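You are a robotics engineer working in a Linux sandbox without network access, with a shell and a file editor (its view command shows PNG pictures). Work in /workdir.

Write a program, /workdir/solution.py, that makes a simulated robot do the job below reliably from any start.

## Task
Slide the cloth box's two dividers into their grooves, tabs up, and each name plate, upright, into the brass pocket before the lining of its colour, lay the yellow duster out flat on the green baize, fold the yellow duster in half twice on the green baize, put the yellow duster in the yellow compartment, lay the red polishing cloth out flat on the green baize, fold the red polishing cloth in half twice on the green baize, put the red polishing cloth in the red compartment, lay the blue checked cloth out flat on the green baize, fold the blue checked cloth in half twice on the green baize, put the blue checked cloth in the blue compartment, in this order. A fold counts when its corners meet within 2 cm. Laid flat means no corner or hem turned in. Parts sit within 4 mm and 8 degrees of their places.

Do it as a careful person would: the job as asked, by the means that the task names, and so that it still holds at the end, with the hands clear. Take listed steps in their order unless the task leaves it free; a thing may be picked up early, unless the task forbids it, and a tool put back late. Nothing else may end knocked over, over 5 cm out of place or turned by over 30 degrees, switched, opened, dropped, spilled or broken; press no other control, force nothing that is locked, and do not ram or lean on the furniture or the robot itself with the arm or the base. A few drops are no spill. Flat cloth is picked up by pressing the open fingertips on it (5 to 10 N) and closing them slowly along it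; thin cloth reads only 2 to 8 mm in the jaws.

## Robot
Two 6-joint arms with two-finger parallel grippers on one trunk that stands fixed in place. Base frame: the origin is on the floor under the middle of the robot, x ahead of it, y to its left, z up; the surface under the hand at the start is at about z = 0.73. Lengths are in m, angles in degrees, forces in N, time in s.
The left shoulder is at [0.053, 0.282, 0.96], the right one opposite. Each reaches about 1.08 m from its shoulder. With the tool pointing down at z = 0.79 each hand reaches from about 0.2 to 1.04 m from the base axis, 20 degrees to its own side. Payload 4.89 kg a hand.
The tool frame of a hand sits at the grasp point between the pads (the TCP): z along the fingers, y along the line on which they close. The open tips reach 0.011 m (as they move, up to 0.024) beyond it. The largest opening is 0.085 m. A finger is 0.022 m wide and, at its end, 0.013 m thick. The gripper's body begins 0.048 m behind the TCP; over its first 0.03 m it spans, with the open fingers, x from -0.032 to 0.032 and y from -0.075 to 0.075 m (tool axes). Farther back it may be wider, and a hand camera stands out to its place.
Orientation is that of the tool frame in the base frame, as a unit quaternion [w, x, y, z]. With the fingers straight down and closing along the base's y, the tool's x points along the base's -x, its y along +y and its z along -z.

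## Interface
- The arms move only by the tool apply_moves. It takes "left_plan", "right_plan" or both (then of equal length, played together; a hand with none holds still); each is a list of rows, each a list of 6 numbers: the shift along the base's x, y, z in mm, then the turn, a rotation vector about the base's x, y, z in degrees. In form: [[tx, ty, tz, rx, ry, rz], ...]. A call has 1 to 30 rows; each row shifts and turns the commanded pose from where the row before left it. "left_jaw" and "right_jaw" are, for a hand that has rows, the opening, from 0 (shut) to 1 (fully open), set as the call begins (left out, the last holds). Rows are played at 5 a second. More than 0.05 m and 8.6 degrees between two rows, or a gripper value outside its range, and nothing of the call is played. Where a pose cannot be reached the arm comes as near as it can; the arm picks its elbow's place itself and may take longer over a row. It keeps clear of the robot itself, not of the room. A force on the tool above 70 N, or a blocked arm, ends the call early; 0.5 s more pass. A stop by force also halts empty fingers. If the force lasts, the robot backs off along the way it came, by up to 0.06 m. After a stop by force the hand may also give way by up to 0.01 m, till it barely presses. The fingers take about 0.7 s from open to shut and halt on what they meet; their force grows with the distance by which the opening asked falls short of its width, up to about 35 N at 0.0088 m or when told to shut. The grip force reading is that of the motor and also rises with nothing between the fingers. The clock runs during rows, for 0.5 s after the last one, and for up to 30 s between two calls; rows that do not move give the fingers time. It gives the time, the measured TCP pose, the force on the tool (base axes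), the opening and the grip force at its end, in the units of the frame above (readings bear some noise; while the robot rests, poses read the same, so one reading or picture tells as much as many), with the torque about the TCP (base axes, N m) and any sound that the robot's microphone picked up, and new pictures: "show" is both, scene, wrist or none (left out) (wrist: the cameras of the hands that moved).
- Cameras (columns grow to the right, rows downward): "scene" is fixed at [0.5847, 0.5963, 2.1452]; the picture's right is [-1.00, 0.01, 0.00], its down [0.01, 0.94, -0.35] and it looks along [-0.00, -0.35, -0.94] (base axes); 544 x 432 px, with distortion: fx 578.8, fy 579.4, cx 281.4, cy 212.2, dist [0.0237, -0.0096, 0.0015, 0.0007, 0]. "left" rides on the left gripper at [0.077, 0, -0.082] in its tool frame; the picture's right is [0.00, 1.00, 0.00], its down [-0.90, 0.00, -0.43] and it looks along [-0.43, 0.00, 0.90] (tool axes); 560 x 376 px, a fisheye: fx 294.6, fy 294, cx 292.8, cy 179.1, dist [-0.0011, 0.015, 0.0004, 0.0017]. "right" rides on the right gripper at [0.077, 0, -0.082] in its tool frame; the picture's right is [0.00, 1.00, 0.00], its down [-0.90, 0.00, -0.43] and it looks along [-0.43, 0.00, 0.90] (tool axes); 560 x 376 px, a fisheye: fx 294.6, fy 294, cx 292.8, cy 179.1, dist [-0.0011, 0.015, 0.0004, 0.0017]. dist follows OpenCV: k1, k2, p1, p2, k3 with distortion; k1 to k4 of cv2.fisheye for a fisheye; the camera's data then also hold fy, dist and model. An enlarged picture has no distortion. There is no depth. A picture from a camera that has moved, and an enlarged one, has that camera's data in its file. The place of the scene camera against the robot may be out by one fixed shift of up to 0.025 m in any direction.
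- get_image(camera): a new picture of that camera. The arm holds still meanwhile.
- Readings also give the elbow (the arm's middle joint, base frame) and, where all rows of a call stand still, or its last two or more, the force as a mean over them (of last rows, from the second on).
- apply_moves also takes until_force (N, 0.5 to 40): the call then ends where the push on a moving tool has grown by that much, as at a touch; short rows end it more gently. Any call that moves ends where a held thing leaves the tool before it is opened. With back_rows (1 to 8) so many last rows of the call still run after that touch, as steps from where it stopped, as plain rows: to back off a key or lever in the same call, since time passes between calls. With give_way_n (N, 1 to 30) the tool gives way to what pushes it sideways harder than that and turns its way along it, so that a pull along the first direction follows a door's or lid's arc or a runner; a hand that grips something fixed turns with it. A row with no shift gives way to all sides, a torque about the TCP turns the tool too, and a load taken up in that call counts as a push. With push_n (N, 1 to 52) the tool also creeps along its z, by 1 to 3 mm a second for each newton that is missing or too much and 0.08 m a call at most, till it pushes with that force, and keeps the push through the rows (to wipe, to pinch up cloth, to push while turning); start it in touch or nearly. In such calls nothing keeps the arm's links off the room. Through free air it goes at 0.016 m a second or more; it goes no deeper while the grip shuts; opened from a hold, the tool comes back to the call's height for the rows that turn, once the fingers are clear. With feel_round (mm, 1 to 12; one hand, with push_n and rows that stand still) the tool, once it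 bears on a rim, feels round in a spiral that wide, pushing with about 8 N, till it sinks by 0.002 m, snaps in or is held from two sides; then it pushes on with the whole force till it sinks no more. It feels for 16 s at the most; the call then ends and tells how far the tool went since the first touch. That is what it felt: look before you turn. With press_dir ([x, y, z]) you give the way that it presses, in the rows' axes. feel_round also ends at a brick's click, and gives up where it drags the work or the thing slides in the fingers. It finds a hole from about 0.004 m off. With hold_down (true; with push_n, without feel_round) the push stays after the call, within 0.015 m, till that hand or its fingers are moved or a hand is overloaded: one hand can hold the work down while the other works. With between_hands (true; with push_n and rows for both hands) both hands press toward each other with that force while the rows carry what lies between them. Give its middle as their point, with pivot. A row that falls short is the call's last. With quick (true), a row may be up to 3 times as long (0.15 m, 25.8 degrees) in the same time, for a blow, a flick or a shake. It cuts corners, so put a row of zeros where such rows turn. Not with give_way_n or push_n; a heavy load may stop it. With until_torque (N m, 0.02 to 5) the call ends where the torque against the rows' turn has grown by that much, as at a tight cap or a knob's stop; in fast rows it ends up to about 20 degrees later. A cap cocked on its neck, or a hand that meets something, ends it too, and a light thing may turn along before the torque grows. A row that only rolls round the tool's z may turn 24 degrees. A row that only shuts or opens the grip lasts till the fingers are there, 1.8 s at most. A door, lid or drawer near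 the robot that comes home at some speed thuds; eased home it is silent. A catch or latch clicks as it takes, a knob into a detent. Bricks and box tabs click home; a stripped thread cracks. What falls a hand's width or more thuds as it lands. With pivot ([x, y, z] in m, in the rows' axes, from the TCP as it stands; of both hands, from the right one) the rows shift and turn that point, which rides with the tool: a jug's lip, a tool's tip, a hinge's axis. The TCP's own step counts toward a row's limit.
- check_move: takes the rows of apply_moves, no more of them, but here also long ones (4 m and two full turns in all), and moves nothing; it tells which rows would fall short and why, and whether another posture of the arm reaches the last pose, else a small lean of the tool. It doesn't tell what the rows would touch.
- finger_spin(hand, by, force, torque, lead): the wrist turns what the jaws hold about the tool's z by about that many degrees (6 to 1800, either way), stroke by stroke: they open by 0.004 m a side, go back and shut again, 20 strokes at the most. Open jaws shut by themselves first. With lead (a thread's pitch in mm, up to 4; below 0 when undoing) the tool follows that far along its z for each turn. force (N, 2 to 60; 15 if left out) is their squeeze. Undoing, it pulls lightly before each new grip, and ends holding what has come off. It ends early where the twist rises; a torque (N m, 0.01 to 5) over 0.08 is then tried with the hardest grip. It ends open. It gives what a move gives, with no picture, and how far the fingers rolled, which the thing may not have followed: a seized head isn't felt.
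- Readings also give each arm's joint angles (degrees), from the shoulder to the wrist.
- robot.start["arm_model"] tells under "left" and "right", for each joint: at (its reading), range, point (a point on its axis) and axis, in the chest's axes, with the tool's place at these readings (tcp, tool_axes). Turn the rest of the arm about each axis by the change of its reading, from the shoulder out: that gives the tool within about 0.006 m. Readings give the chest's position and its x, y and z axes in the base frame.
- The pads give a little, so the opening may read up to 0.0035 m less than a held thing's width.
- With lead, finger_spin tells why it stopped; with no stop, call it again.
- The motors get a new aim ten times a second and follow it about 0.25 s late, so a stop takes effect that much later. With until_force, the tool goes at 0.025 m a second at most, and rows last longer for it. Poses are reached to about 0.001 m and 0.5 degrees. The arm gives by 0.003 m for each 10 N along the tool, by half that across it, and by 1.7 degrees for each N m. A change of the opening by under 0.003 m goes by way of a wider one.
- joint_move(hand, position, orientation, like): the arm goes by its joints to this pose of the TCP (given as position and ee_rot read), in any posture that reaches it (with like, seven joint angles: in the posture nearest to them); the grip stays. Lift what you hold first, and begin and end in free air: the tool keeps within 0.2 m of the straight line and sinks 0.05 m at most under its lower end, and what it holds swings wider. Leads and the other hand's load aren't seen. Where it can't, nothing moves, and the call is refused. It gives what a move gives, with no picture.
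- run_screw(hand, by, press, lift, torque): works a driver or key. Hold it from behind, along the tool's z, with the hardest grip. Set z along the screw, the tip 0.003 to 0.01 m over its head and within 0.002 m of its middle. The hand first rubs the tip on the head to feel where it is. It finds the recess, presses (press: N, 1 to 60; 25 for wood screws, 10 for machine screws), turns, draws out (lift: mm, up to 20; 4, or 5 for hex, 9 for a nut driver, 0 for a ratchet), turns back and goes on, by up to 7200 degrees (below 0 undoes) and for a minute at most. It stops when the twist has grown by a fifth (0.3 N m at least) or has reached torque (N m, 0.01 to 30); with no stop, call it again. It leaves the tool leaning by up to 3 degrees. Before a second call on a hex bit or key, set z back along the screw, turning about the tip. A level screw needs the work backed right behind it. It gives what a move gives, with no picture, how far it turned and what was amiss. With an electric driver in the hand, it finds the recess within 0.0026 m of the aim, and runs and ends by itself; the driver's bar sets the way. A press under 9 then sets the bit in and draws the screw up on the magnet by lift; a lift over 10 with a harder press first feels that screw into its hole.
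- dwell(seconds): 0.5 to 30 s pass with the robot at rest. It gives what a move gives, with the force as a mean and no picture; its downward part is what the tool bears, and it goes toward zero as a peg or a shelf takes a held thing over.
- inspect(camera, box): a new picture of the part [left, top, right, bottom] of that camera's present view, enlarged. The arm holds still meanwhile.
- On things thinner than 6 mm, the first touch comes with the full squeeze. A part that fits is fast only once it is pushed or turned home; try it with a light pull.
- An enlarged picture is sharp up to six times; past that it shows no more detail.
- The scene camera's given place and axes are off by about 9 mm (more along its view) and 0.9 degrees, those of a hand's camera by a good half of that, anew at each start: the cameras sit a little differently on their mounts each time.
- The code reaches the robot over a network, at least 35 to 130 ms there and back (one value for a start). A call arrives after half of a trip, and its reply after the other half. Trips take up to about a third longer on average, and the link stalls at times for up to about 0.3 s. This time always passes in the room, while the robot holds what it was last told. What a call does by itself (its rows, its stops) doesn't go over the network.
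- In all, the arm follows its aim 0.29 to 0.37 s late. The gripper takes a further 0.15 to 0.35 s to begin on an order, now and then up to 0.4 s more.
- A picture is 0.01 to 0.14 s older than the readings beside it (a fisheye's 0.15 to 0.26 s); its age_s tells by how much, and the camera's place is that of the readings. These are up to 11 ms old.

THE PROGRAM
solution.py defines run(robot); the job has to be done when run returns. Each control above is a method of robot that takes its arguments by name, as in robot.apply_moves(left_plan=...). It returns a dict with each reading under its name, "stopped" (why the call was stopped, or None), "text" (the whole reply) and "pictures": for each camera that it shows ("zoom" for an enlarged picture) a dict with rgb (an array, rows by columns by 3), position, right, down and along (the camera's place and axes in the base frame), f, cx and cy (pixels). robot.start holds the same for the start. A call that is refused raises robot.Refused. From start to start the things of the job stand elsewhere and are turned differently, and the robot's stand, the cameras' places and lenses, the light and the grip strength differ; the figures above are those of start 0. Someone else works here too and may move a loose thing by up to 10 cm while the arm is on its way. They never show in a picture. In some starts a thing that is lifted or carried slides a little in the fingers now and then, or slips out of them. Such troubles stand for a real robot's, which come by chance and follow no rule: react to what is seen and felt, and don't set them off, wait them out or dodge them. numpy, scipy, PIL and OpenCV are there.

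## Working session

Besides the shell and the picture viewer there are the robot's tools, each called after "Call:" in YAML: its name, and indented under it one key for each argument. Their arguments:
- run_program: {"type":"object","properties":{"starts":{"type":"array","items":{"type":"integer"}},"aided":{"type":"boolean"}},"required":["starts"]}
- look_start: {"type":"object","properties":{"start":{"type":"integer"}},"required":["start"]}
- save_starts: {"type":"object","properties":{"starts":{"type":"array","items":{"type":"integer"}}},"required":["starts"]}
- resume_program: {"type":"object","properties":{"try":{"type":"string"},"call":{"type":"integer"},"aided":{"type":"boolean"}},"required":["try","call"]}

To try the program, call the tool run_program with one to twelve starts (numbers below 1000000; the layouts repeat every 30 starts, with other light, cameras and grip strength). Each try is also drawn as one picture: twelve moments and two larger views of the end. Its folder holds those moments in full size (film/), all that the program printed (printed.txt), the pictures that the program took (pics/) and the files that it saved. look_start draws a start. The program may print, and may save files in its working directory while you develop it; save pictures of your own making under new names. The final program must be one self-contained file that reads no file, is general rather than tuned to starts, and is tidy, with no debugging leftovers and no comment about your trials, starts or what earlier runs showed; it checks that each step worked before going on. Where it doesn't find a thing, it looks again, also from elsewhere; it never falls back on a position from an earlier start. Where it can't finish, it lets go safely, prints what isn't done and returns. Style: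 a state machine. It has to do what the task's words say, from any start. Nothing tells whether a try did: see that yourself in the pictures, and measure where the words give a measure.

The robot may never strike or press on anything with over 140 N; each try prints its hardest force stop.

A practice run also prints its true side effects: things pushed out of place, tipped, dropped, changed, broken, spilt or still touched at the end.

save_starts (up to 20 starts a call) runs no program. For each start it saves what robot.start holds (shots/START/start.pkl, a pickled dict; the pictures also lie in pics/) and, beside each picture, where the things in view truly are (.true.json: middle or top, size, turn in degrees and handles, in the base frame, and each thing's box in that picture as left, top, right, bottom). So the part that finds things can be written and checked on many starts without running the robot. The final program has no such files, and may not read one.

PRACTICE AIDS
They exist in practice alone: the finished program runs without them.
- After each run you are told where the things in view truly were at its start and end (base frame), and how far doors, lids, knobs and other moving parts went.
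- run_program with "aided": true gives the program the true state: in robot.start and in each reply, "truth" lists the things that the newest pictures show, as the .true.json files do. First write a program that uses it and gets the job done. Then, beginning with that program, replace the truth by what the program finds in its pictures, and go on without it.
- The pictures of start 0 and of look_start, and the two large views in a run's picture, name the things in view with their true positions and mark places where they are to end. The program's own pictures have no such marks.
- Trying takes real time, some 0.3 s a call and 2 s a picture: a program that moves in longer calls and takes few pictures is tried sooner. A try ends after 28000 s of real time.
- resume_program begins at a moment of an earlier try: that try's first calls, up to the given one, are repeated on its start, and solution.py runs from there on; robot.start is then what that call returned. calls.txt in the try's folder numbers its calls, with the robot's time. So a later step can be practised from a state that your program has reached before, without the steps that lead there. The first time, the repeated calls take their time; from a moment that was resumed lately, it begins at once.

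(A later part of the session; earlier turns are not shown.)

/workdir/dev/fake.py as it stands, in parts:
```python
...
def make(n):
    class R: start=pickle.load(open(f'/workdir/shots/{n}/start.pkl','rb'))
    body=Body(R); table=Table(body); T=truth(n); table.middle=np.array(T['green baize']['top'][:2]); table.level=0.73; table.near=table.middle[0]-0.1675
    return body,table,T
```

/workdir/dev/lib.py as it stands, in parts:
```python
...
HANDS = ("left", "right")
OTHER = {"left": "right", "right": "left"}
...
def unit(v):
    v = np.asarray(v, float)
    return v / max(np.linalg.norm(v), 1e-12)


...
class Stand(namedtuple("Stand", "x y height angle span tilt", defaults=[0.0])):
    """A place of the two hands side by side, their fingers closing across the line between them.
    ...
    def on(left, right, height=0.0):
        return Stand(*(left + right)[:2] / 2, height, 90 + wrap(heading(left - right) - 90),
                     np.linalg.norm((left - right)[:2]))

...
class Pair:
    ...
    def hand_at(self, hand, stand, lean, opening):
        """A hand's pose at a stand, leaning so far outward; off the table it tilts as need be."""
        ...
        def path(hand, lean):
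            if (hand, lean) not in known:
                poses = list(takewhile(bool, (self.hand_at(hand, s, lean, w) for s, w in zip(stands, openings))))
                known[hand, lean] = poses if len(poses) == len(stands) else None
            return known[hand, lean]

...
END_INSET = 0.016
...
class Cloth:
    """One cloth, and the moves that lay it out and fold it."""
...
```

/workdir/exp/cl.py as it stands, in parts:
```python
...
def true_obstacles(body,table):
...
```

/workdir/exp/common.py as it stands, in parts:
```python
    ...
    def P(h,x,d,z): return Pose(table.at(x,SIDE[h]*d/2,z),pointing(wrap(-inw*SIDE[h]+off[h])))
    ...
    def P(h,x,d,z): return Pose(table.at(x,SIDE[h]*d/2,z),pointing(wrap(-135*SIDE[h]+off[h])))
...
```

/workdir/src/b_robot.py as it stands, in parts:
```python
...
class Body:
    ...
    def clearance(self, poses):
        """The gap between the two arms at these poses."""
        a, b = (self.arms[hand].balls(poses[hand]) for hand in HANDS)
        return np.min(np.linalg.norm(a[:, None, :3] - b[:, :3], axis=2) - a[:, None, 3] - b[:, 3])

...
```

```bash
cd /workdir; cat src/g_cloth.py exp/cl.py exp/e13.py
```

```text
# ---------------------------------------------------------------- a cloth

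SIDE_LENGTH = 0.27
HEM_INSET = 0.008
END_INSET = 0.016

Hold = namedtuple("Hold", "kind a b inward")


def squareness(corner):
    """How much a bend of the outline looks like one of the cloth's own corners, from 0 to 1."""
    shortest = min(length for _, length in corner.legs)
    return float(np.exp(-((corner.angle - 90) / 16) ** 2 - (corner.blunt / 0.012) ** 2) * min(1, shortest / 0.05))


def on_hem(kind, a, b, inward):
    """The hold of a hem by its two ends."""
    way = unit(b - a)
    inward = across(way) * np.sign(across(way) @ inward)
    return Hold(kind, a + END_INSET * way + HEM_INSET * inward, b - END_INSET * way + HEM_INSET * inward, inward)


def holds(outline, rng):
    """Ways to take hold of a cloth that is not yet flat, the most promising first."""
    found = []
    for p, q in combinations(outline.corners, 2):
        way, length = unit(q.tip - p.tip), np.linalg.norm(q.tip - p.tip)
        (u, _), (p_in, _) = sorted(p.legs, key=lambda leg: -leg[0] @ way)
        (v, _), (q_in, _) = sorted(q.legs, key=lambda leg: leg[0] @ way)
        straight = min(u @ way, -v @ way) > np.cos(np.radians(18)) and p_in @ q_in > 0
        score = min(squareness(p), squareness(q)) * np.exp(-((length - SIDE_LENGTH + 0.003) / 0.018) ** 2)
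        if straight and score > 0.12:
            hold = on_hem("hem", p.tip, q.tip, p_in + q_in)
            found.append((3 + score + 0.3 * hold.inward[0] + rng.uniform(0, 0.15), hold))
    for p, q in sides(outline.quadrilateral()) if outline.area > 0.045 else ():
        ends = [outline.corner_near(point, 0.02) for point in (p, q)]
        score = sum(squareness(end) for end in ends if end) / 2 + rng.uniform(0, 0.3)
        if 0.21 < np.linalg.norm(q - p) < 0.3:
            found.append((1.3 + score, on_hem("side", p, q, outline.middle - p)))
    for corner in outline.corners:
        score = squareness(corner) * (1 + 3 * np.linalg.norm(corner.tip - outline.middle)) / 1.5
        (u, run), (v, _) = sorted(corner.legs, key=lambda leg: -leg[1])
        if score < 0.25:
            continue
        if run > 0.12:
            hold = on_hem("leg", corner.tip, corner.tip + u * min(run, rng.uniform(0.17, 0.24)), v)
            found.append((1 + score * rng.uniform(0.7, 1.3) + 3 * (min(run, 0.22) - 0.15), hold))
        if run > 0.07:
            near = corner.tip + u * min(run - 0.02, 0.09) + v * 0.012
            far = outline.points[np.argmax(np.linalg.norm(outline.points - near, axis=1))]
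            hold = Hold("skew", near, far + 0.018 * unit(outline.middle - far), None)
            found.append((1 + score * rng.uniform(0.7, 1.3), hold))
    for angle in rng.uniform(0, 180, 6):
        reach = outline.points @ toward(angle)
        a, b = (p + 0.018 * unit(outline.middle - p) for p in outline.points[[np.argmin(reach), np.argmax(reach)]])
        found.append((np.linalg.norm(a - b), Hold("span", a, b, None)))
    return [hold for _, hold in sorted(found, key=lambda entry: -entry[0])]


class Cloth:
    """One cloth, and the moves that lay it out and fold it."""

    def __init__(self, colour, body, table):
        self.colour, self.body, self.table = colour, body, table
        self.pair = Pair(body, table)
        self.rng = np.random.default_rng(0)

    def outline(self, views, low, high, height=0.002):
        plan = Plan(low, high, self.table.level + height, 0.001)
        return Outline(views, self.colour, plan, self.table.free(plan, views))

    def look(self):
        """The cloth's outline on the baize, from both hands."""
        self.pair.to_lookout()
        middle = self.table.middle
        return self.outline([self.body.look(hand) for hand in HANDS], middle - (0.2, 0.25), middle + (0.2, 0.25))

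    def ends(self, outline):
        """Places to pinch a heap at, as (point, way into it); those farthest from its middle tend to come first."""
        picks = {int(np.argmax(outline.points @ toward(angle))) for angle in range(0, 360, 20)}
        ends = sorted(outline.points[list(picks)],
                      key=lambda p: -np.linalg.norm(p - outline.middle) * self.rng.uniform(0.85, 1.15))
        return [(p + 0.022 * unit(outline.middle - p), unit(outline.middle - p)) for p in ends] + [
            (outline.middle, toward(angle)) for angle in (0, 90)]

    def catch(self, outline):
        """Pinch a heap by an end with one hand; gives the hand."""
        body, table = self.body, self.table
        for point, inward in self.ends(outline):
            hand = "left" if point[1] > 0.5 * table.middle[1] else "right"
            out = body.outward(hand, point)
            for yaw in sorted((heading(inward) + 90, heading(inward) - 90), key=lambda a: abs(wrap(a - out))):
                r = body.stance(hand, at(point, table.level + 0.02), yaw).r
                if abs(r[2, 1]) < 0.1 and body.room(tips_at(at(point, table.level), r, PINCH), PINCH) > 0.005:
                    break
            else:
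                continue
            dbg_outline("heap", outline, [point])  #DBG
            table.send({OTHER[hand]: None})
            table.send({hand: tips_at(at(point, table.level + 0.1), r, PINCH)}, jaws={hand: PINCH})
            body.travel({hand: [tips_at(at(point, table.level + 0.018), r, PINCH)]}, step=0.03)
            body.shift({hand: -0.025 * UP}, step=0.005, until_force=4)
            body.pinch([hand])
            body.shift({hand: 0.06 * UP})
            if not body.holds_cloth(hand):
                raise Trouble("the heap was not caught")
            return hand
        raise Trouble("there is no room to take hold of the heap")

    def trail(self, hand):
        """Let the cloth hang from one hand, and trail it across the baize."""
        body, table, side = self.body, self.table, SIDE[hand]
        here = body.pose(hand)
        marks = [table.at(-0.02, 0.19 * side, 0.39), table.at(-0.02, 0.17 * side, 0.3),
                 table.at(-0.02, -0.08 * side, 0.07), table.at(-0.02, -0.15 * side, 0.04)]
        path = [body.stance(hand, at(here.p, table.level + 0.39), body.arms[hand].yaw(here))]
        body.travel({hand: path + [body.stance(hand, mark) for mark in marks]})
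        body.stay([hand], 1, jaw=0.02)
        body.shift({hand: [0, -0.03 * side, 0]})
        body.shift({hand: 0.08 * UP})

    def hanging(self, stand):
        slack = max(stand.span - 0.02, 0.09)
        return [stand.moved(height=0.06, span=slack), stand.moved(height=0.2, span=slack),
                Stand(self.table.middle[0] - 0.11, self.table.middle[1], 0.29, 90, slack)]

    def arrange(self, hold):
        """The stand at which the hands can take a hold and lift the cloth by it, or None."""
        pair = self.pair
        for stand in sorted((Stand.on(hold.a, hold.b), Stand.on(hold.b, hold.a)), key=lambda s: abs(s.angle - 90)):
            planned = abs(stand.angle - 90) < 125 and pair.plan([stand, stand], [PINCH, 0])
            if planned and pair.route([stand.moved(height=0.09), *self.hanging(stand)], start=pair.lookout()):
                pair.leans = planned[0]
                return stand
        return None

    def lay(self, hold, stand):
        """Pinch at a stand, let the cloth hang taut between the hands, and trail it down on the baize."""
        pair, (x, y) = self.pair, self.table.middle
        if not pair.pinch(stand):
            self.body.stay(HANDS, 1, jaw=0.03)
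            raise Trouble("the cloth was not caught by both hands")
        *lift, hang = self.hanging(stand)
        pair.move(lift, step=0.05)
        pair.leans = None
        pair.move([hang], step=0.05)
        span = pair.stretch()
        dbg("taut", stand.span, span)  #DBG
        end = Stand(x + (0.112 if hold.kind == "hem" else 0.09), y, 0.01, 90, span)
        while not pair.plan([end, end.moved((0.03, 0), height=0.035)], [0.018] * 2, pair.leans) and end.x > x:
            end = end.moved((-0.004, 0))
        back = self.table.near - 0.02 if hold.kind == "hem" else x - 0.155
        pair.move([end._replace(x=back, height=0.28), end._replace(x=back, height=0.235),
                   end.moved((-0.065, 0), height=0.04), end], step=0.04)
        pair.let_go(end, np.array([1.0, 0.0]))
        if hold.kind == "hem":
            pair.iron(end)

    def fold(self, a, b, opening, tilt, height, spy, low=None):
        """Pinch both ends of a middle line, let the two halves hang from it, and trail them down together."""
        pair, (x, y) = self.pair, self.table.middle
        a, b = a + END_INSET * unit(b - a), b + END_INSET * unit(a - b)
        options = []
        for stand, sense in product((Stand.on(a, b), Stand.on(b, a)), (1, -1)):
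            k = int(np.linalg.norm(stand.point("left") - b) > 0.01)
            choices = [leans for leans in LEANS if not low or leans[k] == low]
            planned = abs(stand.angle - 90) < 125 and pair.plan([stand, stand], [opening, 0], None, choices)
            way = np.array([sense, 0.0])
            end = Stand(x + 0.05 * sense, y, height, 90, stand.span, -tilt * sense)
            trail = [end.moved(-way * back, height=up, tilt=end.tilt * share)
                     for back, up, share in ((0.155, 0.135, 0), (0.11, 0.1, 0.3), (0.04, 0.035, 0.8), (0, height, 1))]
            laid = planned and pair.plan(trail + [end._replace(height=0)], [0, 0, 0, 0, 0.018])
            if laid and pair.route([stand.moved(height=0.135), trail[0]], start=stand.moved(height=0.09)):
                cost = np.abs(planned[0]).sum() + np.abs(laid[0]).sum() / 2 + abs(stand.angle - 90) / 10 - sense
                options.append((cost, planned[0], laid[0], stand, trail, sense))
        if not options:
            raise Trouble("the fold is out of the hands' reach")
        _, pair.leans, leans, stand, trail, sense = min(options)
        dbg("fold stand", np.array(stand), pair.leans, leans, sense)  #DBG
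        if not pair.pinch(stand, opening):
            self.body.stay(HANDS, 1, jaw=0.03)
            raise Trouble("the cloth was not caught by both hands")
        pair.move([stand.moved(height=0.04)], step=0.02, rest=1)
        spy("low")
        pair.move([stand.moved(height=0.135)], step=0.025)
        pair.leans = leans
        pair.move(trail[:1], step=0.03, rest=1)
        spy("top")
        pair.move(trail[1:], step=0.02)
        spy("land")
        pair.let_go(trail[-1], np.array([sense, 0.0]))
        return sense, min(HANDS, key=lambda hand: np.linalg.norm(stand.point(hand) - a))
def truth_of(colour):
    for t in _S.get('truth') or []:
        if t['name'].startswith(colour) and ('cloth' in t['name'] or 'duster' in t['name']): return {k:v for k,v in t.items() if k not in ('name','box')}
def true_obstacles(body,table):
    from lay import truth
    T=truth(start_number()%30); c=np.array(T['yellow compartment']['top']); box=Pose.flat(c[0],c[1],table.level,T['cloth box']['yaw'])
    B=lambda P,x,y,hx,hy,h:(P*Pose([x,y,0]),np.array([hx,hy,h]))
    O=body.obstacles
    O['box']=[B(box,0,0,0.269,0.0955,0.05)]+[B(box,x,-0.1,0.0435,0.0095,0.026) for x in (-0.176,0,0.176)]+[B(box,x,-0.0965,0.035,0.008,0.07) for x in (-0.176,0,0.176)]
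    for k in ('slotted block','plate block'):
        if k in T:
            t=T[k]; O[k]=[B(Pose.flat(*t['centre'][:2],table.level,t['yaw']),0,0,t['size'][0]/2,t['size'][1]/2,0.07)]
    return box,T
def find(cloth):
    body,table,colour=cloth.body,cloth.table,cloth.colour
    h='right' if colour=='blue' else 'left'
    c=table.at(*{'yellow':(-0.04,0.36),'red':(0.23,0.36),'blue':(0,-0.28)}[colour]); views=[]
    for k,d in enumerate((0.07,-0.07)):
        table.send({OTHER[h]:None,h:body.viewpoint(h,c,0.36,0,14).shifted([0,d,0])},rest=2,jaws={h:WIDEST}); views.append(body.look(h))
    plan=Plan(c[:2]-0.18,c[:2]+0.18,table.level+0.008,0.001)
    ok=table.free(plan,views)
    if colour=='yellow': ok&=plan.points[...,0]<table.middle[0]+0.13
    return Outline(views,colour,plan,ok)
def state(o,colour,name):
    q=o.quadrilateral(); sd=np.array([np.linalg.norm(a-b) for a,b in sides(q)]); cs=[o.corner_near(p,0.02) for p in q]
    dbg(name,colour,'area',round(o.area,4),'sides',sd,'stray',round(o.straying(q),4),[c and (round(c.angle),round(c.blunt*1000)) for c in cs],truth_of(colour))
    return q,sd,cs
def flat(o,colour):
    q,sd,cs=state(o,colour,'state')
    return sd.min()>0.255 and o.straying(q)<0.013 and o.area>0.07
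def closeups(cloth,pts,name):
    body,table=cloth.body,cloth.table
    body.shift({h:0.03*UP for h in HANDS}); ims=[]
    for h in HANDS:
        v=body.look(h)
        p=min(pts,key=lambda p:np.linalg.norm(p-body.pose(h).p[:2])); c=v.project(at(p,table.level+0.004))
        z=body.look(h,[max(c[0]-75,0),max(c[1]-75,0),min(c[0]+75,559),min(c[1]+75,375)])
        plan=Plan(p-0.04,p+0.04,table.level+0.004,0.0004); im=np.ascontiguousarray(z.colours(plan.points))
        cv2.circle(im,tuple(int(x) for x in plan.pixel(p)),2,(255,0,255),-1); ims.append(im[::-1,::-1])
    dbg_image(name,np.vstack(ims))
def own2(body,name):
    ims=[body.look(h,[293-75,179-15,293+75,179+105]).rgb for h in HANDS]
    dbg_image(name,np.vstack([cv2.resize(i,(250,200),interpolation=cv2.INTER_AREA) for i in ims]))
def recover(cloth):
    body,table,pair=cloth.body,cloth.table,cloth.pair
    held=[h for h in HANDS if 0.0006<body.opening(h)<0.009]
    high=pair.present().height>0.05
    if len(held)==1 and high:
        h=held[0]; table.send({OTHER[h]:None}); cloth.trail(h)
    elif held and high:
        pair.move([Stand(*table.middle,0.04,90,0.2)]); body.stay(HANDS,1,jaw=0.04)
    else:
        body.stay(HANDS,1,jaw=0.03); body.shift({h:0.08*UP for h in HANDS})
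def flatten(cloth,tries=9):
    colour=cloth.colour
    for n in range(4):
        try: cloth.trail(cloth.catch(find(cloth))); break
        except Trouble as e: dbg('trouble',e)
    for n in range(tries):
        o=cloth.look()
        if flat(o,colour):
            dbg_outline(colour,o,[],'flat'); dbg('FLAT after',n); return o
        stand=None
        if o.area>0.021:
            for hold in holds(o,cloth.rng):
                stand=cloth.arrange(hold)
                if stand is not None: break
        try:
            if stand is None:
                dbg('hold one'); cloth.trail(cloth.catch(o))
            else:
                dbg_outline(colour,o,[hold.a,hold.b],hold.kind); dbg('hold',hold.kind,np.array(stand),'flip',None if hold.inward is None else bool(hold.inward@stand.front>0))
                cloth.lay(hold,stand)
        except Trouble as e:
            dbg('trouble',e); recover(cloth)
    raise Trouble('not flat')
def clear_away(cloth):
    """put the cloth out of the way (experiments only)"""
    body,table=cloth.body,cloth.table
    for k in range(4):
        try: h=cloth.catch(cloth.look()); break
        except Trouble as e: dbg('trouble',e)
    c=table.at(0.26,0.1*SIDE[h]-0.06)
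    body.travel({h:[body.stance(h,at(body.pose(h).p,table.level+0.33),body.arms[h].yaw(body.pose(h))),body.stance(h,at(c,table.level+0.33)),body.stance(h,at(c,table.level+0.11))]})
    body.stay([h],1,jaw=0.04); body.shift({h:0.08*UP})
def carry(cloth,box,edge,inward,bite):
    body,table=cloth.body,cloth.table; w=bite+0.012; point=edge+inward*(bite-w/2)
    comp=box*Pose([{'yellow':0,'red':-0.176,'blue':0.176}[cloth.colour],0,0]); way=comp.r[:2,1]; g=comp.p[:2]
    marks=[(-0.075,0.22),(-0.075,0.135),(-0.03,0.108),(0.02,0.05),(0.04,0.018)]
    best=None
    for h in HANDS:
        for off in (90,-90):
            try:
                r=turn(at(-across(inward),0)*2)@body.stance(h,at(point,table.level+0.02),heading(inward)+off).r
                yaw=heading(-way)+off
                r2=body.stance(h,at(g+way*0.06,table.level+0.04),yaw).r
                path=[tips_at(at(g+way*a,table.level+z),r2,0) for a,z in marks]
                path=[p if body.reaches(h,p) else body.stance(h,p.p,yaw) for p in path]
            except Trouble: continue
            cost=3*np.linalg.norm(swing_and_twist(r)[0])+np.linalg.norm(swing_and_twist(r2)[0])+abs(body.arms[h].yaw(path[0])-body.arms[h].yaw(Pose(at(point,0.75),r)))/20+abs(wrap(yaw-body.outward(h,g)))/30
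            if best is None or cost<best[0]: best=(cost,h,r,path)
    _,h,r,path=best; dbg('carry',h)
    table.send({OTHER[h]:None}); table.send({h:tips_at(at(point,table.level+0.1),r,w)},jaws={h:w})
    body.travel({h:[tips_at(at(point,table.level+z),r,w) for z in (0.025,0.001)]},step=0.025); body.press([h]); body.sweep({h:-inward},w,0)
    dbg_image('pk_shut',cv2.resize(own(body,h).rgb,(300,300),interpolation=cv2.INTER_AREA)); point=edge+inward*bite
    body.travel({h:[tips_at(at(point+inward*a,table.level+z),r,0) for a,z in ((0.02,0.05),(0.07,0.13),(0.08,0.22))]},step=0.03); dbg('carry grip',body.opening(h))
    dbg_image('pk_hang',cv2.resize(own(body,h).rgb,(300,300),interpolation=cv2.INTER_AREA))
    body.travel({h:path[:1]},step=0.035,rest=1); body.travel({h:path[1:]},step=0.02)
    body.stay([h],1,jaw=0.018); body.shift({h:at(way*0.008,0.02)},step=0.012); body.shift({h:0.08*UP})
    table.send({h:body.viewpoint(h,comp.p,0.24,0,18)},jaws={h:WIDEST},rest=2)
    v=body.look(h); dbg('carried',truth_of(cloth.colour)); plan_image(v,table,'box',(),(0.11,0.11),comp.p)
def close(cloth,name):
    body,table=cloth.body,cloth.table; pair=cloth.pair
    body.shift({h:0.06*UP for h in HANDS}); pair.turns={h:0 for h in HANDS}; pair.leans=None
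    body.hurry(pair.plan([Stand(*table.middle,0.13,90,0.2)],[WIDEST])[1],jaws={h:WIDEST for h in HANDS},rest=2); ims=[]
    plan=Plan(table.middle-(0.11,0.16),table.middle+(0.11,0.16),table.level+0.004,0.0006)
    a,b=[body.look(h).colours(plan.points) for h in HANDS]; n=a.shape[1]//2
    dbg_image(name,np.hstack([b[:,:n],a[:,n:]])[::-1,::-1])
def fold_across(cloth,a,b,bite,land,spy):
    body,table,pair=cloth.body,cloth.table,cloth.pair; x,y=table.middle
    u=unit(a-b); w=bite+0.012; pa=a-u*END_INSET; pb=b+u*bite; p0=b+u*(bite-w/2); options=[]
    for h,t in product(HANDS,(90,-90)):
        S=(lambda p:Stand.on(p,pa)) if h=='left' else (lambda p:Stand.on(pa,p))
        L=(lambda m,n:(m,n)) if h=='left' else (lambda m,n:(n,m))
        pair.turns={h:t,OTHER[h]:0}; first,stand=S(p0),S(pb)
        pl=pair.plan([first.moved(height=0.09),first,stand],[w,w,0.02],None,[L(2,n) for n in (10,20,30,40,50)])
        end=Stand(x+0.05,y,0.012,90,stand.span)
        trail=[end.moved((-back,0),height=up) for back,up in ((0.155,0.145),(0.11,0.11),(0.04,0.045),(0,0.012))]
        laid=pl and pair.plan(trail,[0,0,0,0.018],None,[L(land,n) for n in (0,10,20,30)])
        if laid and pair.route([stand.moved(height=0.14),trail[0]],start=stand.moved(height=0.09),leans=laid[0]):
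            options.append((sum(pl[0])+abs(wrap(body.arms[h].yaw(pl[1][h][0])-body.outward(h,p0)))/20,h,t,first,stand,pl[0],laid[0],trail))
    if not options: raise Trouble('across fold out of reach')
    _,h,t,first,stand,pair.leans,leans,trail=min(options); g=OTHER[h]; pair.turns={h:t,g:0}; dbg('fold stand',h,t,np.array(stand),pair.leans,leans)
    pair.move([first.moved(height=0.09)],w,brisk=True,jaws={h:w,g:PINCH})
    pair.move([first.moved(height=0.02),first.moved(height=0.0005)],w,step=0.025)
    body.press(HANDS); body.sweep({h:-u},w,0); body.pinch([g]); spy('shut')
    if not pair.holding():
        body.stay(HANDS,1,jaw=0.03); raise Trouble('not caught')
    pair.move([stand.moved(height=0.04)],step=0.02,rest=1); spy('low')
    pair.leans=leans; pair.move([stand.moved(height=0.14)],step=0.025); pair.move(trail[:1],step=0.03,rest=1); spy('top')
    pair.move(trail[1:],step=0.02); spy('land')
    body.stay(HANDS,1,jaw=LOOSE); body.shift({h:np.array([0,0.035*SIDE[h],0.02]),g:np.array([0.03,0,0.025])},step=0.013)
    return 1,g
def run(robot):
    body,table=setup(robot); box,T=true_obstacles(body,table); S=start_number(); I=[0,1,2,3,4,5,6,7,8,9,19,26].index(S)
    for k,colour in enumerate((('yellow','red'),('red','blue'),('blue','yellow'))[I%3]):
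      try:
        cloth=Cloth(colour,body,table); cloth.rng=np.random.default_rng(S*3+k+200)
        q=flatten(cloth).quadrilateral()
        V=('lean','a50','lean','a20')[(I//3+k)%4]; dbg('VARIANT',colour,V); bias=np.array([-0.004 if V=='lean' else 0,0])
        s1,_=cloth.fold(q[[0,1]].mean(0)+bias,q[[2,3]].mean(0)+bias,0.05,0,0.008,lambda n:None)
        close(cloth,'k1'); o=cloth.look(); q,_,_=state(o,colour,'fold1'); dbg_outline('fold1',o,[],f'{S} {V}')
        mid=q.mean(0); u=unit(q[[1,2]].mean(0)-q[[0,3]].mean(0)); on=o.points[np.abs((o.points-mid)@across(u))<0.012]; d=(on-mid)@u
        far,near=mid+u*np.median(d[d>0]),mid+u*np.median(d[d<0]); dbg('width',np.linalg.norm(far-near))
        spy=lambda n:own2(body,f'b{V}{n}')
        if V=='lean': s2,hs=cloth.fold(far,near-u*0.004,0.05,0,0.011,spy,low=30)
        else: s2,hs=fold_across(cloth,far,near,0.032,int(V[1:]),spy)
        close(cloth,'k2'); o=cloth.look(); q,_,_=state(o,colour,'fold2'); dbg_outline('fold2',o,[],f'{S} {V} s{s2} {hs}')
        sp=q[[1,2]] if s2>0 else q[[0,3]]; centre,end=(sp[0],sp[1]) if hs=='right' else (sp[1],sp[0])
        inward=across(unit(end-centre)); inward*=np.sign(inward@(o.middle-centre))
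        carry(cloth,box,(centre+end)/2,inward,0.026)
      except Trouble as e:
        dbg('FAILED',e); recover(cloth)
        if k==0: clear_away(cloth)
```

```bash
cd /workdir; cat exp/common.py dev/dbg.py dev/t_fold.py dev/fake.py dev/lay.py; cat sh.sh mo.py
```

```text
import pickle, os
def setup(robot):
    if 'arm_model' not in robot.start or 'left_position' not in robot.start:
        st=pickle.load(open(f'/workdir/shots/{start_number()}/start.pkl','rb'))
        r=robot.apply_moves(left_plan=[[0]*6])
        r['arm_model']=st['arm_model']; r['chest position']=st['chest position']; robot.start=r
    body=Body(robot); table=Table(body)
    f=f'/workdir/dev/cal/{start_number()}.pkl'
    if os.path.exists(f):
        m,table.middle,table.level,table.near=pickle.load(open(f,'rb')); body.mounts.update(m)
    else:
        table.survey(); dbg_save(f,(body.mounts,table.middle,table.level,table.near))
    return body,table
def scene(body,table,half=0.3):
    v=View('scene',pickle.load(open(f'/workdir/shots/{start_number()}/start.pkl','rb'))['pictures']['scene'])
    c=v.project(table.at(0,0,0.03)); r=half*v.focal[0]/np.linalg.norm(v.pose.p-table.at(0,0))
    return body.look('scene',[max(c[0]-r*1.25,0),max(c[1]-r,0),min(c[0]+r*1.25,543),min(c[1]+r,431)])
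def plan_image(view,table,name,marks=(),half=(0.2,0.26),centre=None):
    c=table.middle if centre is None else centre[:2]
    plan=Plan(c-half,c+half,table.level+0.002,0.001)
    im=np.ascontiguousarray(view.colours(plan.points))
    for m in marks: cv2.circle(im,tuple(int(x) for x in plan.pixel(m)),5,(255,0,255),1)
    dbg_image(name,im[::-1,::-1])
def outline(view,table,colour,centre=None,half=(0.2,0.26)):
    c=table.middle if centre is None else centre[:2]
    plan=Plan(c-half,c+half,table.level+0.002,0.001)
    m=biggest_patch(morph(morph(coloured(view.colours(plan.points),colour),cv2.MORPH_CLOSE,7),cv2.MORPH_OPEN,3))
    cs,_=cv2.findContours(m.astype(np.uint8),cv2.RETR_EXTERNAL,cv2.CHAIN_APPROX_NONE)
    return plan.place(max(cs,key=len)[:,0]),m.sum()*1e-6
def pinch(body,table,poses,width=0.04,high=0.05):
    hands=list(poses)
    table.send({h:Pose(at(p.p,table.level+0.125),p.r) for h,p in poses.items()},jaws={h:width for h in hands})
    body.travel({h:[Pose(at(p.p,table.level+high),p.r)] for h,p in poses.items()},step=0.03)
    for h in hands:
        body.shift({h:-(high-0.015)*UP},step=0.005,until_force=4)
    body.stay(hands,2,push_n=7)
    body.stay(hands,2,jaw=0,push_n=7)

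def tail(o,r=0.03):
    k=np.argmin(o[:,0]); n=len(o)
    def walk(s):
        j=k
        while np.linalg.norm(o[j%n]-o[k])<r: j+=s
        return unit(o[j%n]-o[k])
    a,b=walk(1),walk(-1)
    dbg('tail',o[k],np.degrees(np.arccos(a@b)))
    return o[k],unit(a+b)
def grip_pose(body,hand,p,d,z):
    best=None
    for off in (90,-90):
        yaw=wrap(heading(d)+off)
        c=abs(wrap(yaw-body.outward(hand,p)))+0.5*abs(wrap(-135*SIDE[hand]+off-body.outward(hand,p)))
        if best is None or c<best[0]: best=(c,yaw,off)
    return body.stance(hand,at(p,z),best[1]),best[2]
def lay_two(body,table,off,name,final=False,start=0.17,inw=135):
    x0=table.near-table.middle[0]-0.06
    def P(h,x,d,z): return Pose(table.at(x,SIDE[h]*d/2,z),pointing(wrap(-inw*SIDE[h]+off[h])))
    up={h:Pose(at(body.pose(h).p,table.level+0.30),body.pose(h).r) for h in HANDS}
    mid=(up['left'].p+up['right'].p)/2
    up={h:Pose(mid+unit(up[h].p-mid)*0.10,up[h].r) for h in HANDS}
    body.travel({h:[up[h],P(h,x0,0.2,0.33)] for h in HANDS},step=0.035)
    body.shift({h:[0,0.075*SIDE[h],0] for h in HANDS},step=0.005,until_force=3)
    body.stay(HANDS,2)
    d=body.pose('left').p[1]-body.pose('right').p[1]; dbg('taut',d,body.force('left'),body.force('right'))
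    d-=0.006
    scene(body,table)
    body.travel({h:[P(h,x0,d,0.11),P(h,x0+0.06,d,0.06)] for h in HANDS},step=0.04)
    body.travel({h:[P(h,0.08,d,0.05),P(h,0.115,d,0.032)] for h in HANDS},step=0.03)
    return d
def top_view(body,table,h,name):
    table.send({h:body.viewpoint(h,table.at(-0.0,0.0),0.39,0,13,10,-90*SIDE[h])},rest=2,jaws={h:WIDEST})
    v=body.look(h); plan_image(v,table,name); return v

def own(body,h):
    return body.look(h,[293-75,179-25,293+75,179+125])
def watch(body,table,h,p,az,dist=0.2,lean=55):
    """hand h looks at p from the side, pointing toward az"""
    pose=body.viewpoint(h,p,dist,az,12,lean,az)
    table.send({h:pose},rest=2,jaws={h:WIDEST})
def zoom_at(body,h,p,half=0.06):
    v=View(h,body.robot.start['pictures'][h]) if False else None
    pose=body.pose(h); R=pose.r
    cam=Pose(pose(CAMERA),R@np.array([[0,1,0],[-0.9,0,-0.43],[-0.43,0,0.9]]).T)
    c=cam.inverse()(p); r=np.hypot(c[0],c[1]); a=np.arctan2(r,c[2]); px=c[:2]/r*a*294+[290,182]
    w=half/np.linalg.norm(c)*294
    return body.look(h,[max(px[0]-w*1.4,0),max(px[1]-w,0),min(px[0]+w*1.4,559),min(px[1]+w,375)])
def take_tail(body,table,h,colour,off,name,w=0.045,inset=0.026):
    for k in range(3):
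        v=top_view(body,table,h,name); o,area=outline(v,table,colour)
        tip,d=tail(o)
        pose,off[h]=grip_pose(body,h,tip+inset*d,d,table.level+0.025)
        pinch(body,table,{h:pose},w)
        body.shift({h:0.06*UP},step=0.02); own(body,h)
        dbg('grip',body.opening(h))
        if body.opening(h)>0.0006: return
def heap(body,table,h,colour,c):
    table.send({OTHER[h]:None,h:body.viewpoint(h,at(c,table.level),0.33,0,14)},rest=2,jaws={h:WIDEST})
    v=body.look(h); o,area=outline(v,table,colour,c,(0.17,0.14)); m=o.mean(0)
    k=np.argmax(np.linalg.norm(o-m,axis=1)); d=unit(m-o[k]); p=o[k]+0.025*d
    yaw=wrap(heading(d)+90,180)
    pinch(body,table,{h:Pose(at(p,0),pointing(yaw))},0.045)
    r=body.pose(h).r; y=0.09*SIDE[h]
    x0=table.near-table.middle[0]-0.06
    body.travel({h:[body.stance(h,at(p,table.level+0.40),yaw),Pose(table.at(x0,y,0.40),pointing(0))]})
    body.travel({h:[Pose(table.at(x0,y,0.12),pointing(0)),Pose(table.at(x0+0.06,y,0.06),pointing(0)),Pose(table.at(0.13,y,0.08),pointing(0)),Pose(table.at(0.15,y+0.03*SIDE[h],0.20),pointing(0))]},step=0.04)
def corner_at(o,k,r=0.03):
    n=len(o); out=[]
    for s in (1,-1):
        j=k
        while np.linalg.norm(o[j%n]-o[k])<r: j+=s
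        u=unit(o[j%n]-o[k])
        while abs(j-k)<n//2:
            j+=s; pts=o[np.arange(k,j,s)%n]-o[k]; w=unit(pts[-1])
            if np.abs(pts@across(w)).max()>0.005: break
            u=w; L=np.linalg.norm(pts[-1])
        out.append((u,np.linalg.norm(o[j%n]-o[k])))
    return out
def heap(body,table,h,colour,c):
    table.send({OTHER[h]:None,h:body.viewpoint(h,at(c,table.level),0.33,0,14)},rest=2,jaws={h:WIDEST})
    v=body.look(h); o,area=outline(v,table,colour,c,(0.17,0.14)); m=o.mean(0)
    k=np.argmax(np.linalg.norm(o-m,axis=1)); d=unit(m-o[k]); p=o[k]+0.018*d
    yaw=wrap(heading(d)+90,180); off=round(wrap(yaw-heading(d)))
    plan_image(v,table,'heap',[p],(0.17,0.14),c)
    pinch(body,table,{h:Pose(at(p,0),pointing(yaw))},0.045)
    s=SIDE[h]; x0=table.near-table.middle[0]-0.05; R=pointing(0)
    body.travel({h:[body.stance(h,at(p,table.level+0.38),yaw),Pose(table.at(x0,-0.08*s,0.38),R)]})
    body.travel({h:[Pose(table.at(x0,-0.1*s,0.12),R),Pose(table.at(x0+0.06,-0.08*s,0.06),R),Pose(table.at(0.11,0.2*s,0.06),R)]},step=0.045)
    return off
def take(body,table,h,colour,off,name,hem=False,w=0.045,inset=0.02):
    for k in range(3):
        v=top_view(body,table,h,name); o,area=outline(v,table,colour)
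        k=np.argmax(np.linalg.norm(o-body.pose(OTHER[h]).p[:2],axis=1)) if hem else np.argmin(o[:,0])
        (u1,l1),(u2,l2)=sorted(corner_at(o,k),key=lambda e:-e[1]); d=unit(u1+u2); p=o[k]+inset*d
        dbg('tail',o[k],np.degrees(np.arccos(u1@u2)),l1,l2,'dist',np.linalg.norm(o[k]-body.pose(OTHER[h]).p[:2]))
        if hem:
            d=unit(u2-u1*(u1@u2)); p=o[k]+u1*min(0.085,l1-0.025)+0.012*d
        plan_image(v,table,name+'m',[p]); 
        pose,off[h]=grip_pose(body,h,p,d,table.level+0.025)
        pinch(body,table,{h:pose},w)
        body.shift({h:0.06*UP},step=0.03); own(body,h)
        dbg('grip',body.opening(h))
        if body.opening(h)>0.0006: return
def lay_two(body,table,off,d0,z_end=0.032,x_end=0.10):
    x0=table.near-table.middle[0]-0.05
    def P(h,x,d,z): return Pose(table.at(x,SIDE[h]*d/2,z),pointing(wrap(-135*SIDE[h]+off[h])))
    mid=(body.pose('left').p+body.pose('right').p)/2
    up={h:Pose(at(mid+unit(at(body.pose(h).p-mid,0))*0.10,table.level+0.27),body.pose(h).r) for h in HANDS}
    body.travel({h:[up[h],P(h,x0,0.2,0.30)] for h in HANDS},step=0.045)
    body.shift({h:[0,0.075*SIDE[h],0] for h in HANDS},step=0.005,until_force=2)
    d=body.pose('left').p[1]-body.pose('right').p[1]; dbg('taut',d,body.force('left'),body.force('right'))
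    d-=0.008
    body.travel({h:[P(h,x0,d,0.13),P(h,x0+0.06,d,0.07),P(h,x_end,d,z_end)] for h in HANDS},step=0.04)
    return d
def top_view(body,table,h,name):
    table.send({h:body.viewpoint(h,table.at(-0.015,0.0),0.39,0,13,8,-90*SIDE[h])},rest=2,jaws={h:WIDEST})
    v=body.look(h); return v
def square(v,table,colour,name):
    o,area=outline(v,table,colour)
    box=cv2.boxPoints(cv2.minAreaRect((o*1000).astype(np.float32)))/1000
    c=box.mean(0); box=np.array(sorted(box,key=lambda p:heading(p-c)))  # near-right, far-right, far-left, near-left
    dbg(name,'area',area,'sides',[round(np.linalg.norm(a-b),4) for a,b in sides(box)],'gaps',[round(np.linalg.norm(o-b,axis=1).min(),4) for b in box],'centre',c-table.middle)
    plan_image(v,table,name,box)
    return box
import os, pickle, sys, time, re
import numpy as np, cv2
np.set_printoptions(precision=4, suppress=True, linewidth=220)
_S = {"log": None, "n": 0, "t0": time.time(), "t": 0, "v": 0, "im": 0, "off": False}
def dbg(*a):
    if _S["off"]:
        if _S["off"] == "print": print(*a)
        return
    if _S["log"] is None: _S["log"] = open("log.txt", "a")
    print(f"[c{_S['n']} t{_S['t']:.0f} r{time.time()-_S['t0']:.0f}]", *a, file=_S["log"], flush=True)
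def dbg_call(body, plans, jaws, options):
    r = body.readings; _S["n"] += 1; _S["t"] = r["t"]
    extra = [l[:170] for l in r["text"].split("\n") if not l.startswith(("left_", "right_", "t:", "chest", "left joints", "right joints", "stops so far"))]
    o = ""
    for k, p in plans.items():
        h = k[:-5]
        o += f" {h[0].upper()}{len(p)} {np.array(r[h+'_position'])} F{r.get(h+'_mean force', r[h+'_contact_force'])} w{r[h+'_opening']*1000:.1f}"
    dbg("  mv", o, options or "", extra or "")
def dbg_view(camera, picture, mount, grip=None):
    _S["n"] += 1; _S["v"] += 1
    os.makedirs("views", exist_ok=True)
    p = dict(picture); p["rgb"] = cv2.imencode(".png", p["rgb"])[1]
    pickle.dump((camera, p, mount, grip and (grip[0].p, grip[0].r, grip[1])), open(f"views/{_S['n']:04d}.pkl", "wb"))
    dbg("  look", camera)
def load_view(f):
    camera, p, mount, *g = pickle.load(open(f, "rb")); p["rgb"] = cv2.imdecode(p["rgb"], 1)
    load_view.grip = g[0] if g else None
    return camera, p, mount
def dbg_image(name, rgb):
    if _S["off"]:
        _S["last"] = rgb; return
    os.makedirs("dbg", exist_ok=True); _S["im"] += 1
    cv2.imwrite(f"dbg/{_S['n']:04d}_{_S['im']:03d}_{name}.jpg", np.ascontiguousarray(np.clip(rgb, 0, 255).astype(np.uint8)[..., ::-1]), [cv2.IMWRITE_JPEG_QUALITY, 92])
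def start_number():
    m = re.search(r"start(\d+)", os.getcwd()); return int(m.group(1)) if m else -1
def dbg_save(name, obj):
    pickle.dump(obj, open(name, "wb"))

def get_view(L, f):
    c, p, m = load_view(f); g = load_view.grip
    return L.View(c, p, m, g and (L.Pose(g[0], g[1]), g[2]))
def dbg_outline(name, outline, marks=(), text=""):
    im = np.ascontiguousarray(outline.picture).astype(np.uint8); P = outline.plan
    px = lambda p: tuple(int(round(v)) for v in P.pixel(p))
    for c in getattr(outline, "corners", []):
        for u, L in c.legs: cv2.line(im, px(c.tip), px(c.tip + u * L), (255, 255, 255), 1)
    for m in marks: cv2.circle(im, px(m), 7, (255, 0, 255), 2)
    im = np.ascontiguousarray(im[::-1, ::-1])
    cv2.putText(im, f"{text} {outline.area:.4f}", (4, im.shape[0] - 6), 0, 0.6, (0, 0, 0), 3)
    cv2.putText(im, f"{text} {outline.area:.4f}", (4, im.shape[0] - 6), 0, 0.6, (255, 255, 255), 1)
    dbg_image(name, im)
from fake import *
exec(open('/workdir/exp/cl.py').read()); exec(open('/workdir/exp/e13.py').read())
class Stop(Exception): pass
for n in [0,1,2,3,4,5,6,7,8,9,19,26]:
    body,table,T=make(n)
    start_number=lambda:n
    true_obstacles(body,table); c=Cloth('red',body,table); out=[]
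    dbg=L.dbg=lambda *a: out.append(str([x for x in a[1:] if not isinstance(x,np.ndarray)]))
    def stop(*a,**k): raise Stop
    c.pair.pinch=c.pair.move=stop; m=table.middle; a,b=m+(0.0675,0),m-(0.0675,0)
    for f in (lambda:c.fold(a,b,0.05,0,0.011,None,low=30),lambda:fold_across(c,a,b,0.032,50,None),lambda:fold_across(c,a,b,0.032,20,None)):
        try: f()
        except Stop: pass
        except Trouble as e: out.append('NO')
    print(n,m,*out)
"""offline reach test of the cloth plans on all layouts"""
import sys; sys.path.insert(0,'/workdir/dev')
import lib as L; from lib import *; from dbg import _S; _S['off']=True
import pickle; from lay import truth
def make(n):
    class R: start=pickle.load(open(f'/workdir/shots/{n}/start.pkl','rb'))
    body=Body(R); table=Table(body); T=truth(n); table.middle=np.array(T['green baize']['top'][:2]); table.level=0.73; table.near=table.middle[0]-0.1675
    return body,table,T
import json,glob,numpy as np,pickle
def truth(n):
    T={}
    for f in glob.glob(f'/workdir/shots/{n}/**/*.true.json',recursive=True):
        d=json.load(open(f)); d=d if isinstance(d,list) else d.get('things',d)
        for t in d:
            k=t['name']; p=t.get('middle',t.get('top',t.get('centre')))
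            if k=='divider':
                T.setdefault(k,[])
                if not any(np.allclose(p,q['centre']) for q in T[k]): T[k].append(t)
            else: T[k]=t
    return T
if __name__=='__main__':
    for n in range(30):
        T=truth(n); b=np.array(T['green baize']['top'])
        def f(k):
            if k not in T: return ' '*20
            t=T[k]; p=np.array(t.get('middle',t.get('top',t.get('centre'))))-b
            return f"({p[0]:+.3f},{p[1]:+.3f},{t.get('yaw',0):+4.0f})"
        print(n,b[:2],f('cloth box'),f('slotted block'),f('plate block'),f('yellow duster'),f('red polishing cloth'),f('blue checked cloth'))
#!/bin/bash
# sh.sh cols scale globs...  -> v/a.png
c=$1; s=$2; shift; shift
python3 /workdir/mo.py /workdir/v/a.png $c $s "$@"
#!/usr/bin/env python3
"""mo.py out cols scale files..."""
import sys,cv2,numpy as np,os
def montage(ims,cols,out=None,labels=None):
    h=max(i.shape[0] for i in ims); w=max(i.shape[1] for i in ims)
    rows=(len(ims)+cols-1)//cols
    M=np.zeros((rows*h,cols*w,3),np.uint8)
    for k,i in enumerate(ims):
        i=i.copy()
        if labels: cv2.putText(i,labels[k],(3,14),0,0.45,(0,0,0),3); cv2.putText(i,labels[k],(3,14),0,0.45,(255,255,255),1)
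        M[k//cols*h:k//cols*h+i.shape[0],k%cols*w:k%cols*w+i.shape[1]]=i
    if out: cv2.imwrite(out,M)
    return M
if __name__=='__main__':
    out,cols,sc=sys.argv[1],int(sys.argv[2]),float(sys.argv[3])
    fs=sys.argv[4:]
    ims=[cv2.resize(cv2.imread(f),None,fx=sc,fy=sc,interpolation=cv2.INTER_AREA if sc<1 else cv2.INTER_CUBIC) for f in fs]
    montage(ims,cols,out,[os.path.basename(f)[:-4] for f in fs])
```

View /workdir/start0/pics/000_scene.png

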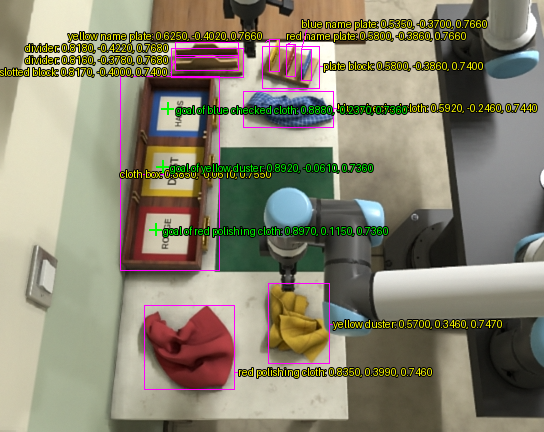

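```bash
cd /workdir; cat > /tmp/t.py <<'E'
import sys; sys.path.insert(0,'/workdir/dev')
from fake import *
exec(open('/workdir/exp/cl.py').read()); exec(open('/workdir/exp/e13.py').read())
for n in [0,2,3,4,7,9,19,26]:
    body,table,T=make(n)
    start_number=lambda:n
    true_obstacles(body,table); c=Cloth('red',body,table); pair=c.pair
    m=table.middle; a,b=m+(0.0675,0),m-(0.0675,0); bite=0.032; x,y=m
    u=unit(a-b); w=bite+0.012; pa=a-u*END_INSET; pb=b+u*bite; p0=b+u*(bite-w/2)
    for h,t in product(HANDS,(90,-90)):
        S=(lambda p:Stand.on(p,pa)) if h=='left' else (lambda p:Stand.on(pa,p))
        Ll=(lambda m,n:(m,n)) if h=='left' else (lambda m,n:(n,m))
        pair.turns={h:t,OTHER[h]:0}; first,stand=S(p0),S(pb)
        res=[]
        for k in (10,20,30,40,50):
            l=Ll(2,k); P={g:pair.hand_at(g,stand,l[i],0.02) for i,g in enumerate(HANDS)}
            res.append((k,[g[0] for g in HANDS if P[g] is None] or round(body.clearance(P),3)))
        print(n,m,h,t,round(stand.angle),res)
E
python3 /tmp/t.py
```

```text
0 [0.618 0.04 ] left 90 180 [(10, np.float64(-0.041)), (20, np.float64(-0.0)), (30, ['r']), (40, ['r']), (50, ['r'])]
0 [0.618 0.04 ] left -90 180 [(10, np.float64(-0.041)), (20, np.float64(-0.0)), (30, ['r']), (40, ['r']), (50, ['r'])]
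0 [0.618 0.04 ] right 90 0 [(10, np.float64(-0.048)), (20, np.float64(-0.006)), (30, ['l']), (40, ['l']), (50, ['l'])]
0 [0.618 0.04 ] right -90 0 [(10, np.float64(-0.048)), (20, np.float64(-0.006)), (30, ['l']), (40, ['l']), (50, ['l'])]
2 [ 0.568 -0.06 ] left 90 180 [(10, np.float64(-0.049)), (20, np.float64(-0.006)), (30, ['r']), (40, ['r']), (50, ['r'])]
2 [ 0.568 -0.06 ] left -90 180 [(10, np.float64(-0.049)), (20, np.float64(-0.006)), (30, ['r']), (40, ['r']), (50, ['r'])]
2 [ 0.568 -0.06 ] right 90 0 [(10, np.float64(-0.036)), (20, np.float64(0.003)), (30, ['l']), (40, ['l']), (50, ['l'])]
2 [ 0.568 -0.06 ] right -90 0 [(10, np.float64(-0.036)), (20, np.float64(0.003)), (30, ['l']), (40, ['l']), (50, ['l'])]
3 [0.467 0.34 ] left 90 180 [(10, np.float64(-0.004)), (20, ['r']), (30, ['r']), (40, ['r']), (50, ['r'])]
3 [0.467 0.34 ] left -90 180 [(10, np.float64(-0.004)), (20, ['r']), (30, ['r']), (40, ['r']), (50, ['r'])]
3 [0.467 0.34 ] right 90 0 [(10, ['l']), (20, ['l']), (30, ['l']), (40, ['l']), (50, ['l'])]
3 [0.467 0.34 ] right -90 0 [(10, ['l']), (20, ['l']), (30, ['l']), (40, ['l']), (50, ['l'])]
4 [0.517 0.09 ] left 90 180 [(10, np.float64(-0.03)), (20, ['r']), (30, ['r']), (40, ['r']), (50, ['r'])]
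4 [0.517 0.09 ] left -90 180 [(10, np.float64(-0.03)), (20, ['r']), (30, ['r']), (40, ['r']), (50, ['r'])]
4 [0.517 0.09 ] right 90 0 [(10, np.float64(-0.05)), (20, ['l']), (30, ['l']), (40, ['l']), (50, ['l'])]
4 [0.517 0.09 ] right -90 0 [(10, np.float64(-0.05)), (20, ['l']), (30, ['l']), (40, ['l']), (50, ['l'])]
7 [0.667 0.04 ] left 90 180 [(10, np.float64(-0.043)), (20, np.float64(-0.002)), (30, ['r']), (40, ['r']), (50, ['r'])]
7 [0.667 0.04 ] left -90 180 [(10, np.float64(-0.043)), (20, np.float64(-0.002)), (30, ['r']), (40, ['r']), (50, ['r'])]
7 [0.667 0.04 ] right 90 0 [(10, np.float64(-0.05)), (20, np.float64(-0.007)), (30, ['l']), (40, ['l']), (50, ['l'])]
7 [0.667 0.04 ] right -90 0 [(10, np.float64(-0.05)), (20, np.float64(-0.007)), (30, ['l']), (40, ['l']), (50, ['l'])]
9 [0.567 0.04 ] left 90 180 [(10, np.float64(-0.038)), (20, np.float64(0.001)), (30, ['r']), (40, ['r']), (50, ['r'])]
9 [0.567 0.04 ] left -90 180 [(10, np.float64(-0.038)), (20, np.float64(0.001)), (30, ['r']), (40, ['r']), (50, ['r'])]
9 [0.567 0.04 ] right 90 0 [(10, np.float64(-0.047)), (20, np.float64(-0.005)), (30, ['l']), (40, ['l']), (50, ['l'])]
9 [0.567 0.04 ] right -90 0 [(10, np.float64(-0.047)), (20, np.float64(-0.005)), (30, ['l']), (40, ['l']), (50, ['l'])]
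19 [ 0.668 -0.06 ] left 90 180 [(10, np.float64(-0.052)), (20, np.float64(-0.008)), (30, ['r']), (40, ['r']), (50, ['r'])]
19 [ 0.668 -0.06 ] left -90 180 [(10, np.float64(-0.052)), (20, np.float64(-0.008)), (30, ['r']), (40, ['r']), (50, ['r'])]
19 [ 0.668 -0.06 ] right 90 0 [(10, np.float64(-0.041)), (20, np.float64(-0.001)), (30, ['l']), (40, ['l']), (50, ['l'])]
19 [ 0.668 -0.06 ] right -90 0 [(10, np.float64(-0.041)), (20, np.float64(-0.001)), (30, ['l']), (40, ['l']), (50, ['l'])]
26 [ 0.568 -0.26 ] left 90 180 [(10, ['r']), (20, ['r']), (30, ['r']), (40, ['r']), (50, ['r'])]
26 [ 0.568 -0.26 ] left -90 180 [(10, ['r']), (20, ['r']), (30, ['r']), (40, ['r']), (50, ['r'])]
26 [ 0.568 -0.26 ] right 90 0 [(10, np.float64(-0.017)), (20, ['l']), (30, ['l']), (40, ['l']), (50, ['l'])]
26 [ 0.568 -0.26 ] right -90 0 [(10, np.float64(-0.017)), (20, ['l']), (30, ['l']), (40, ['l']), (50, ['l'])]
```

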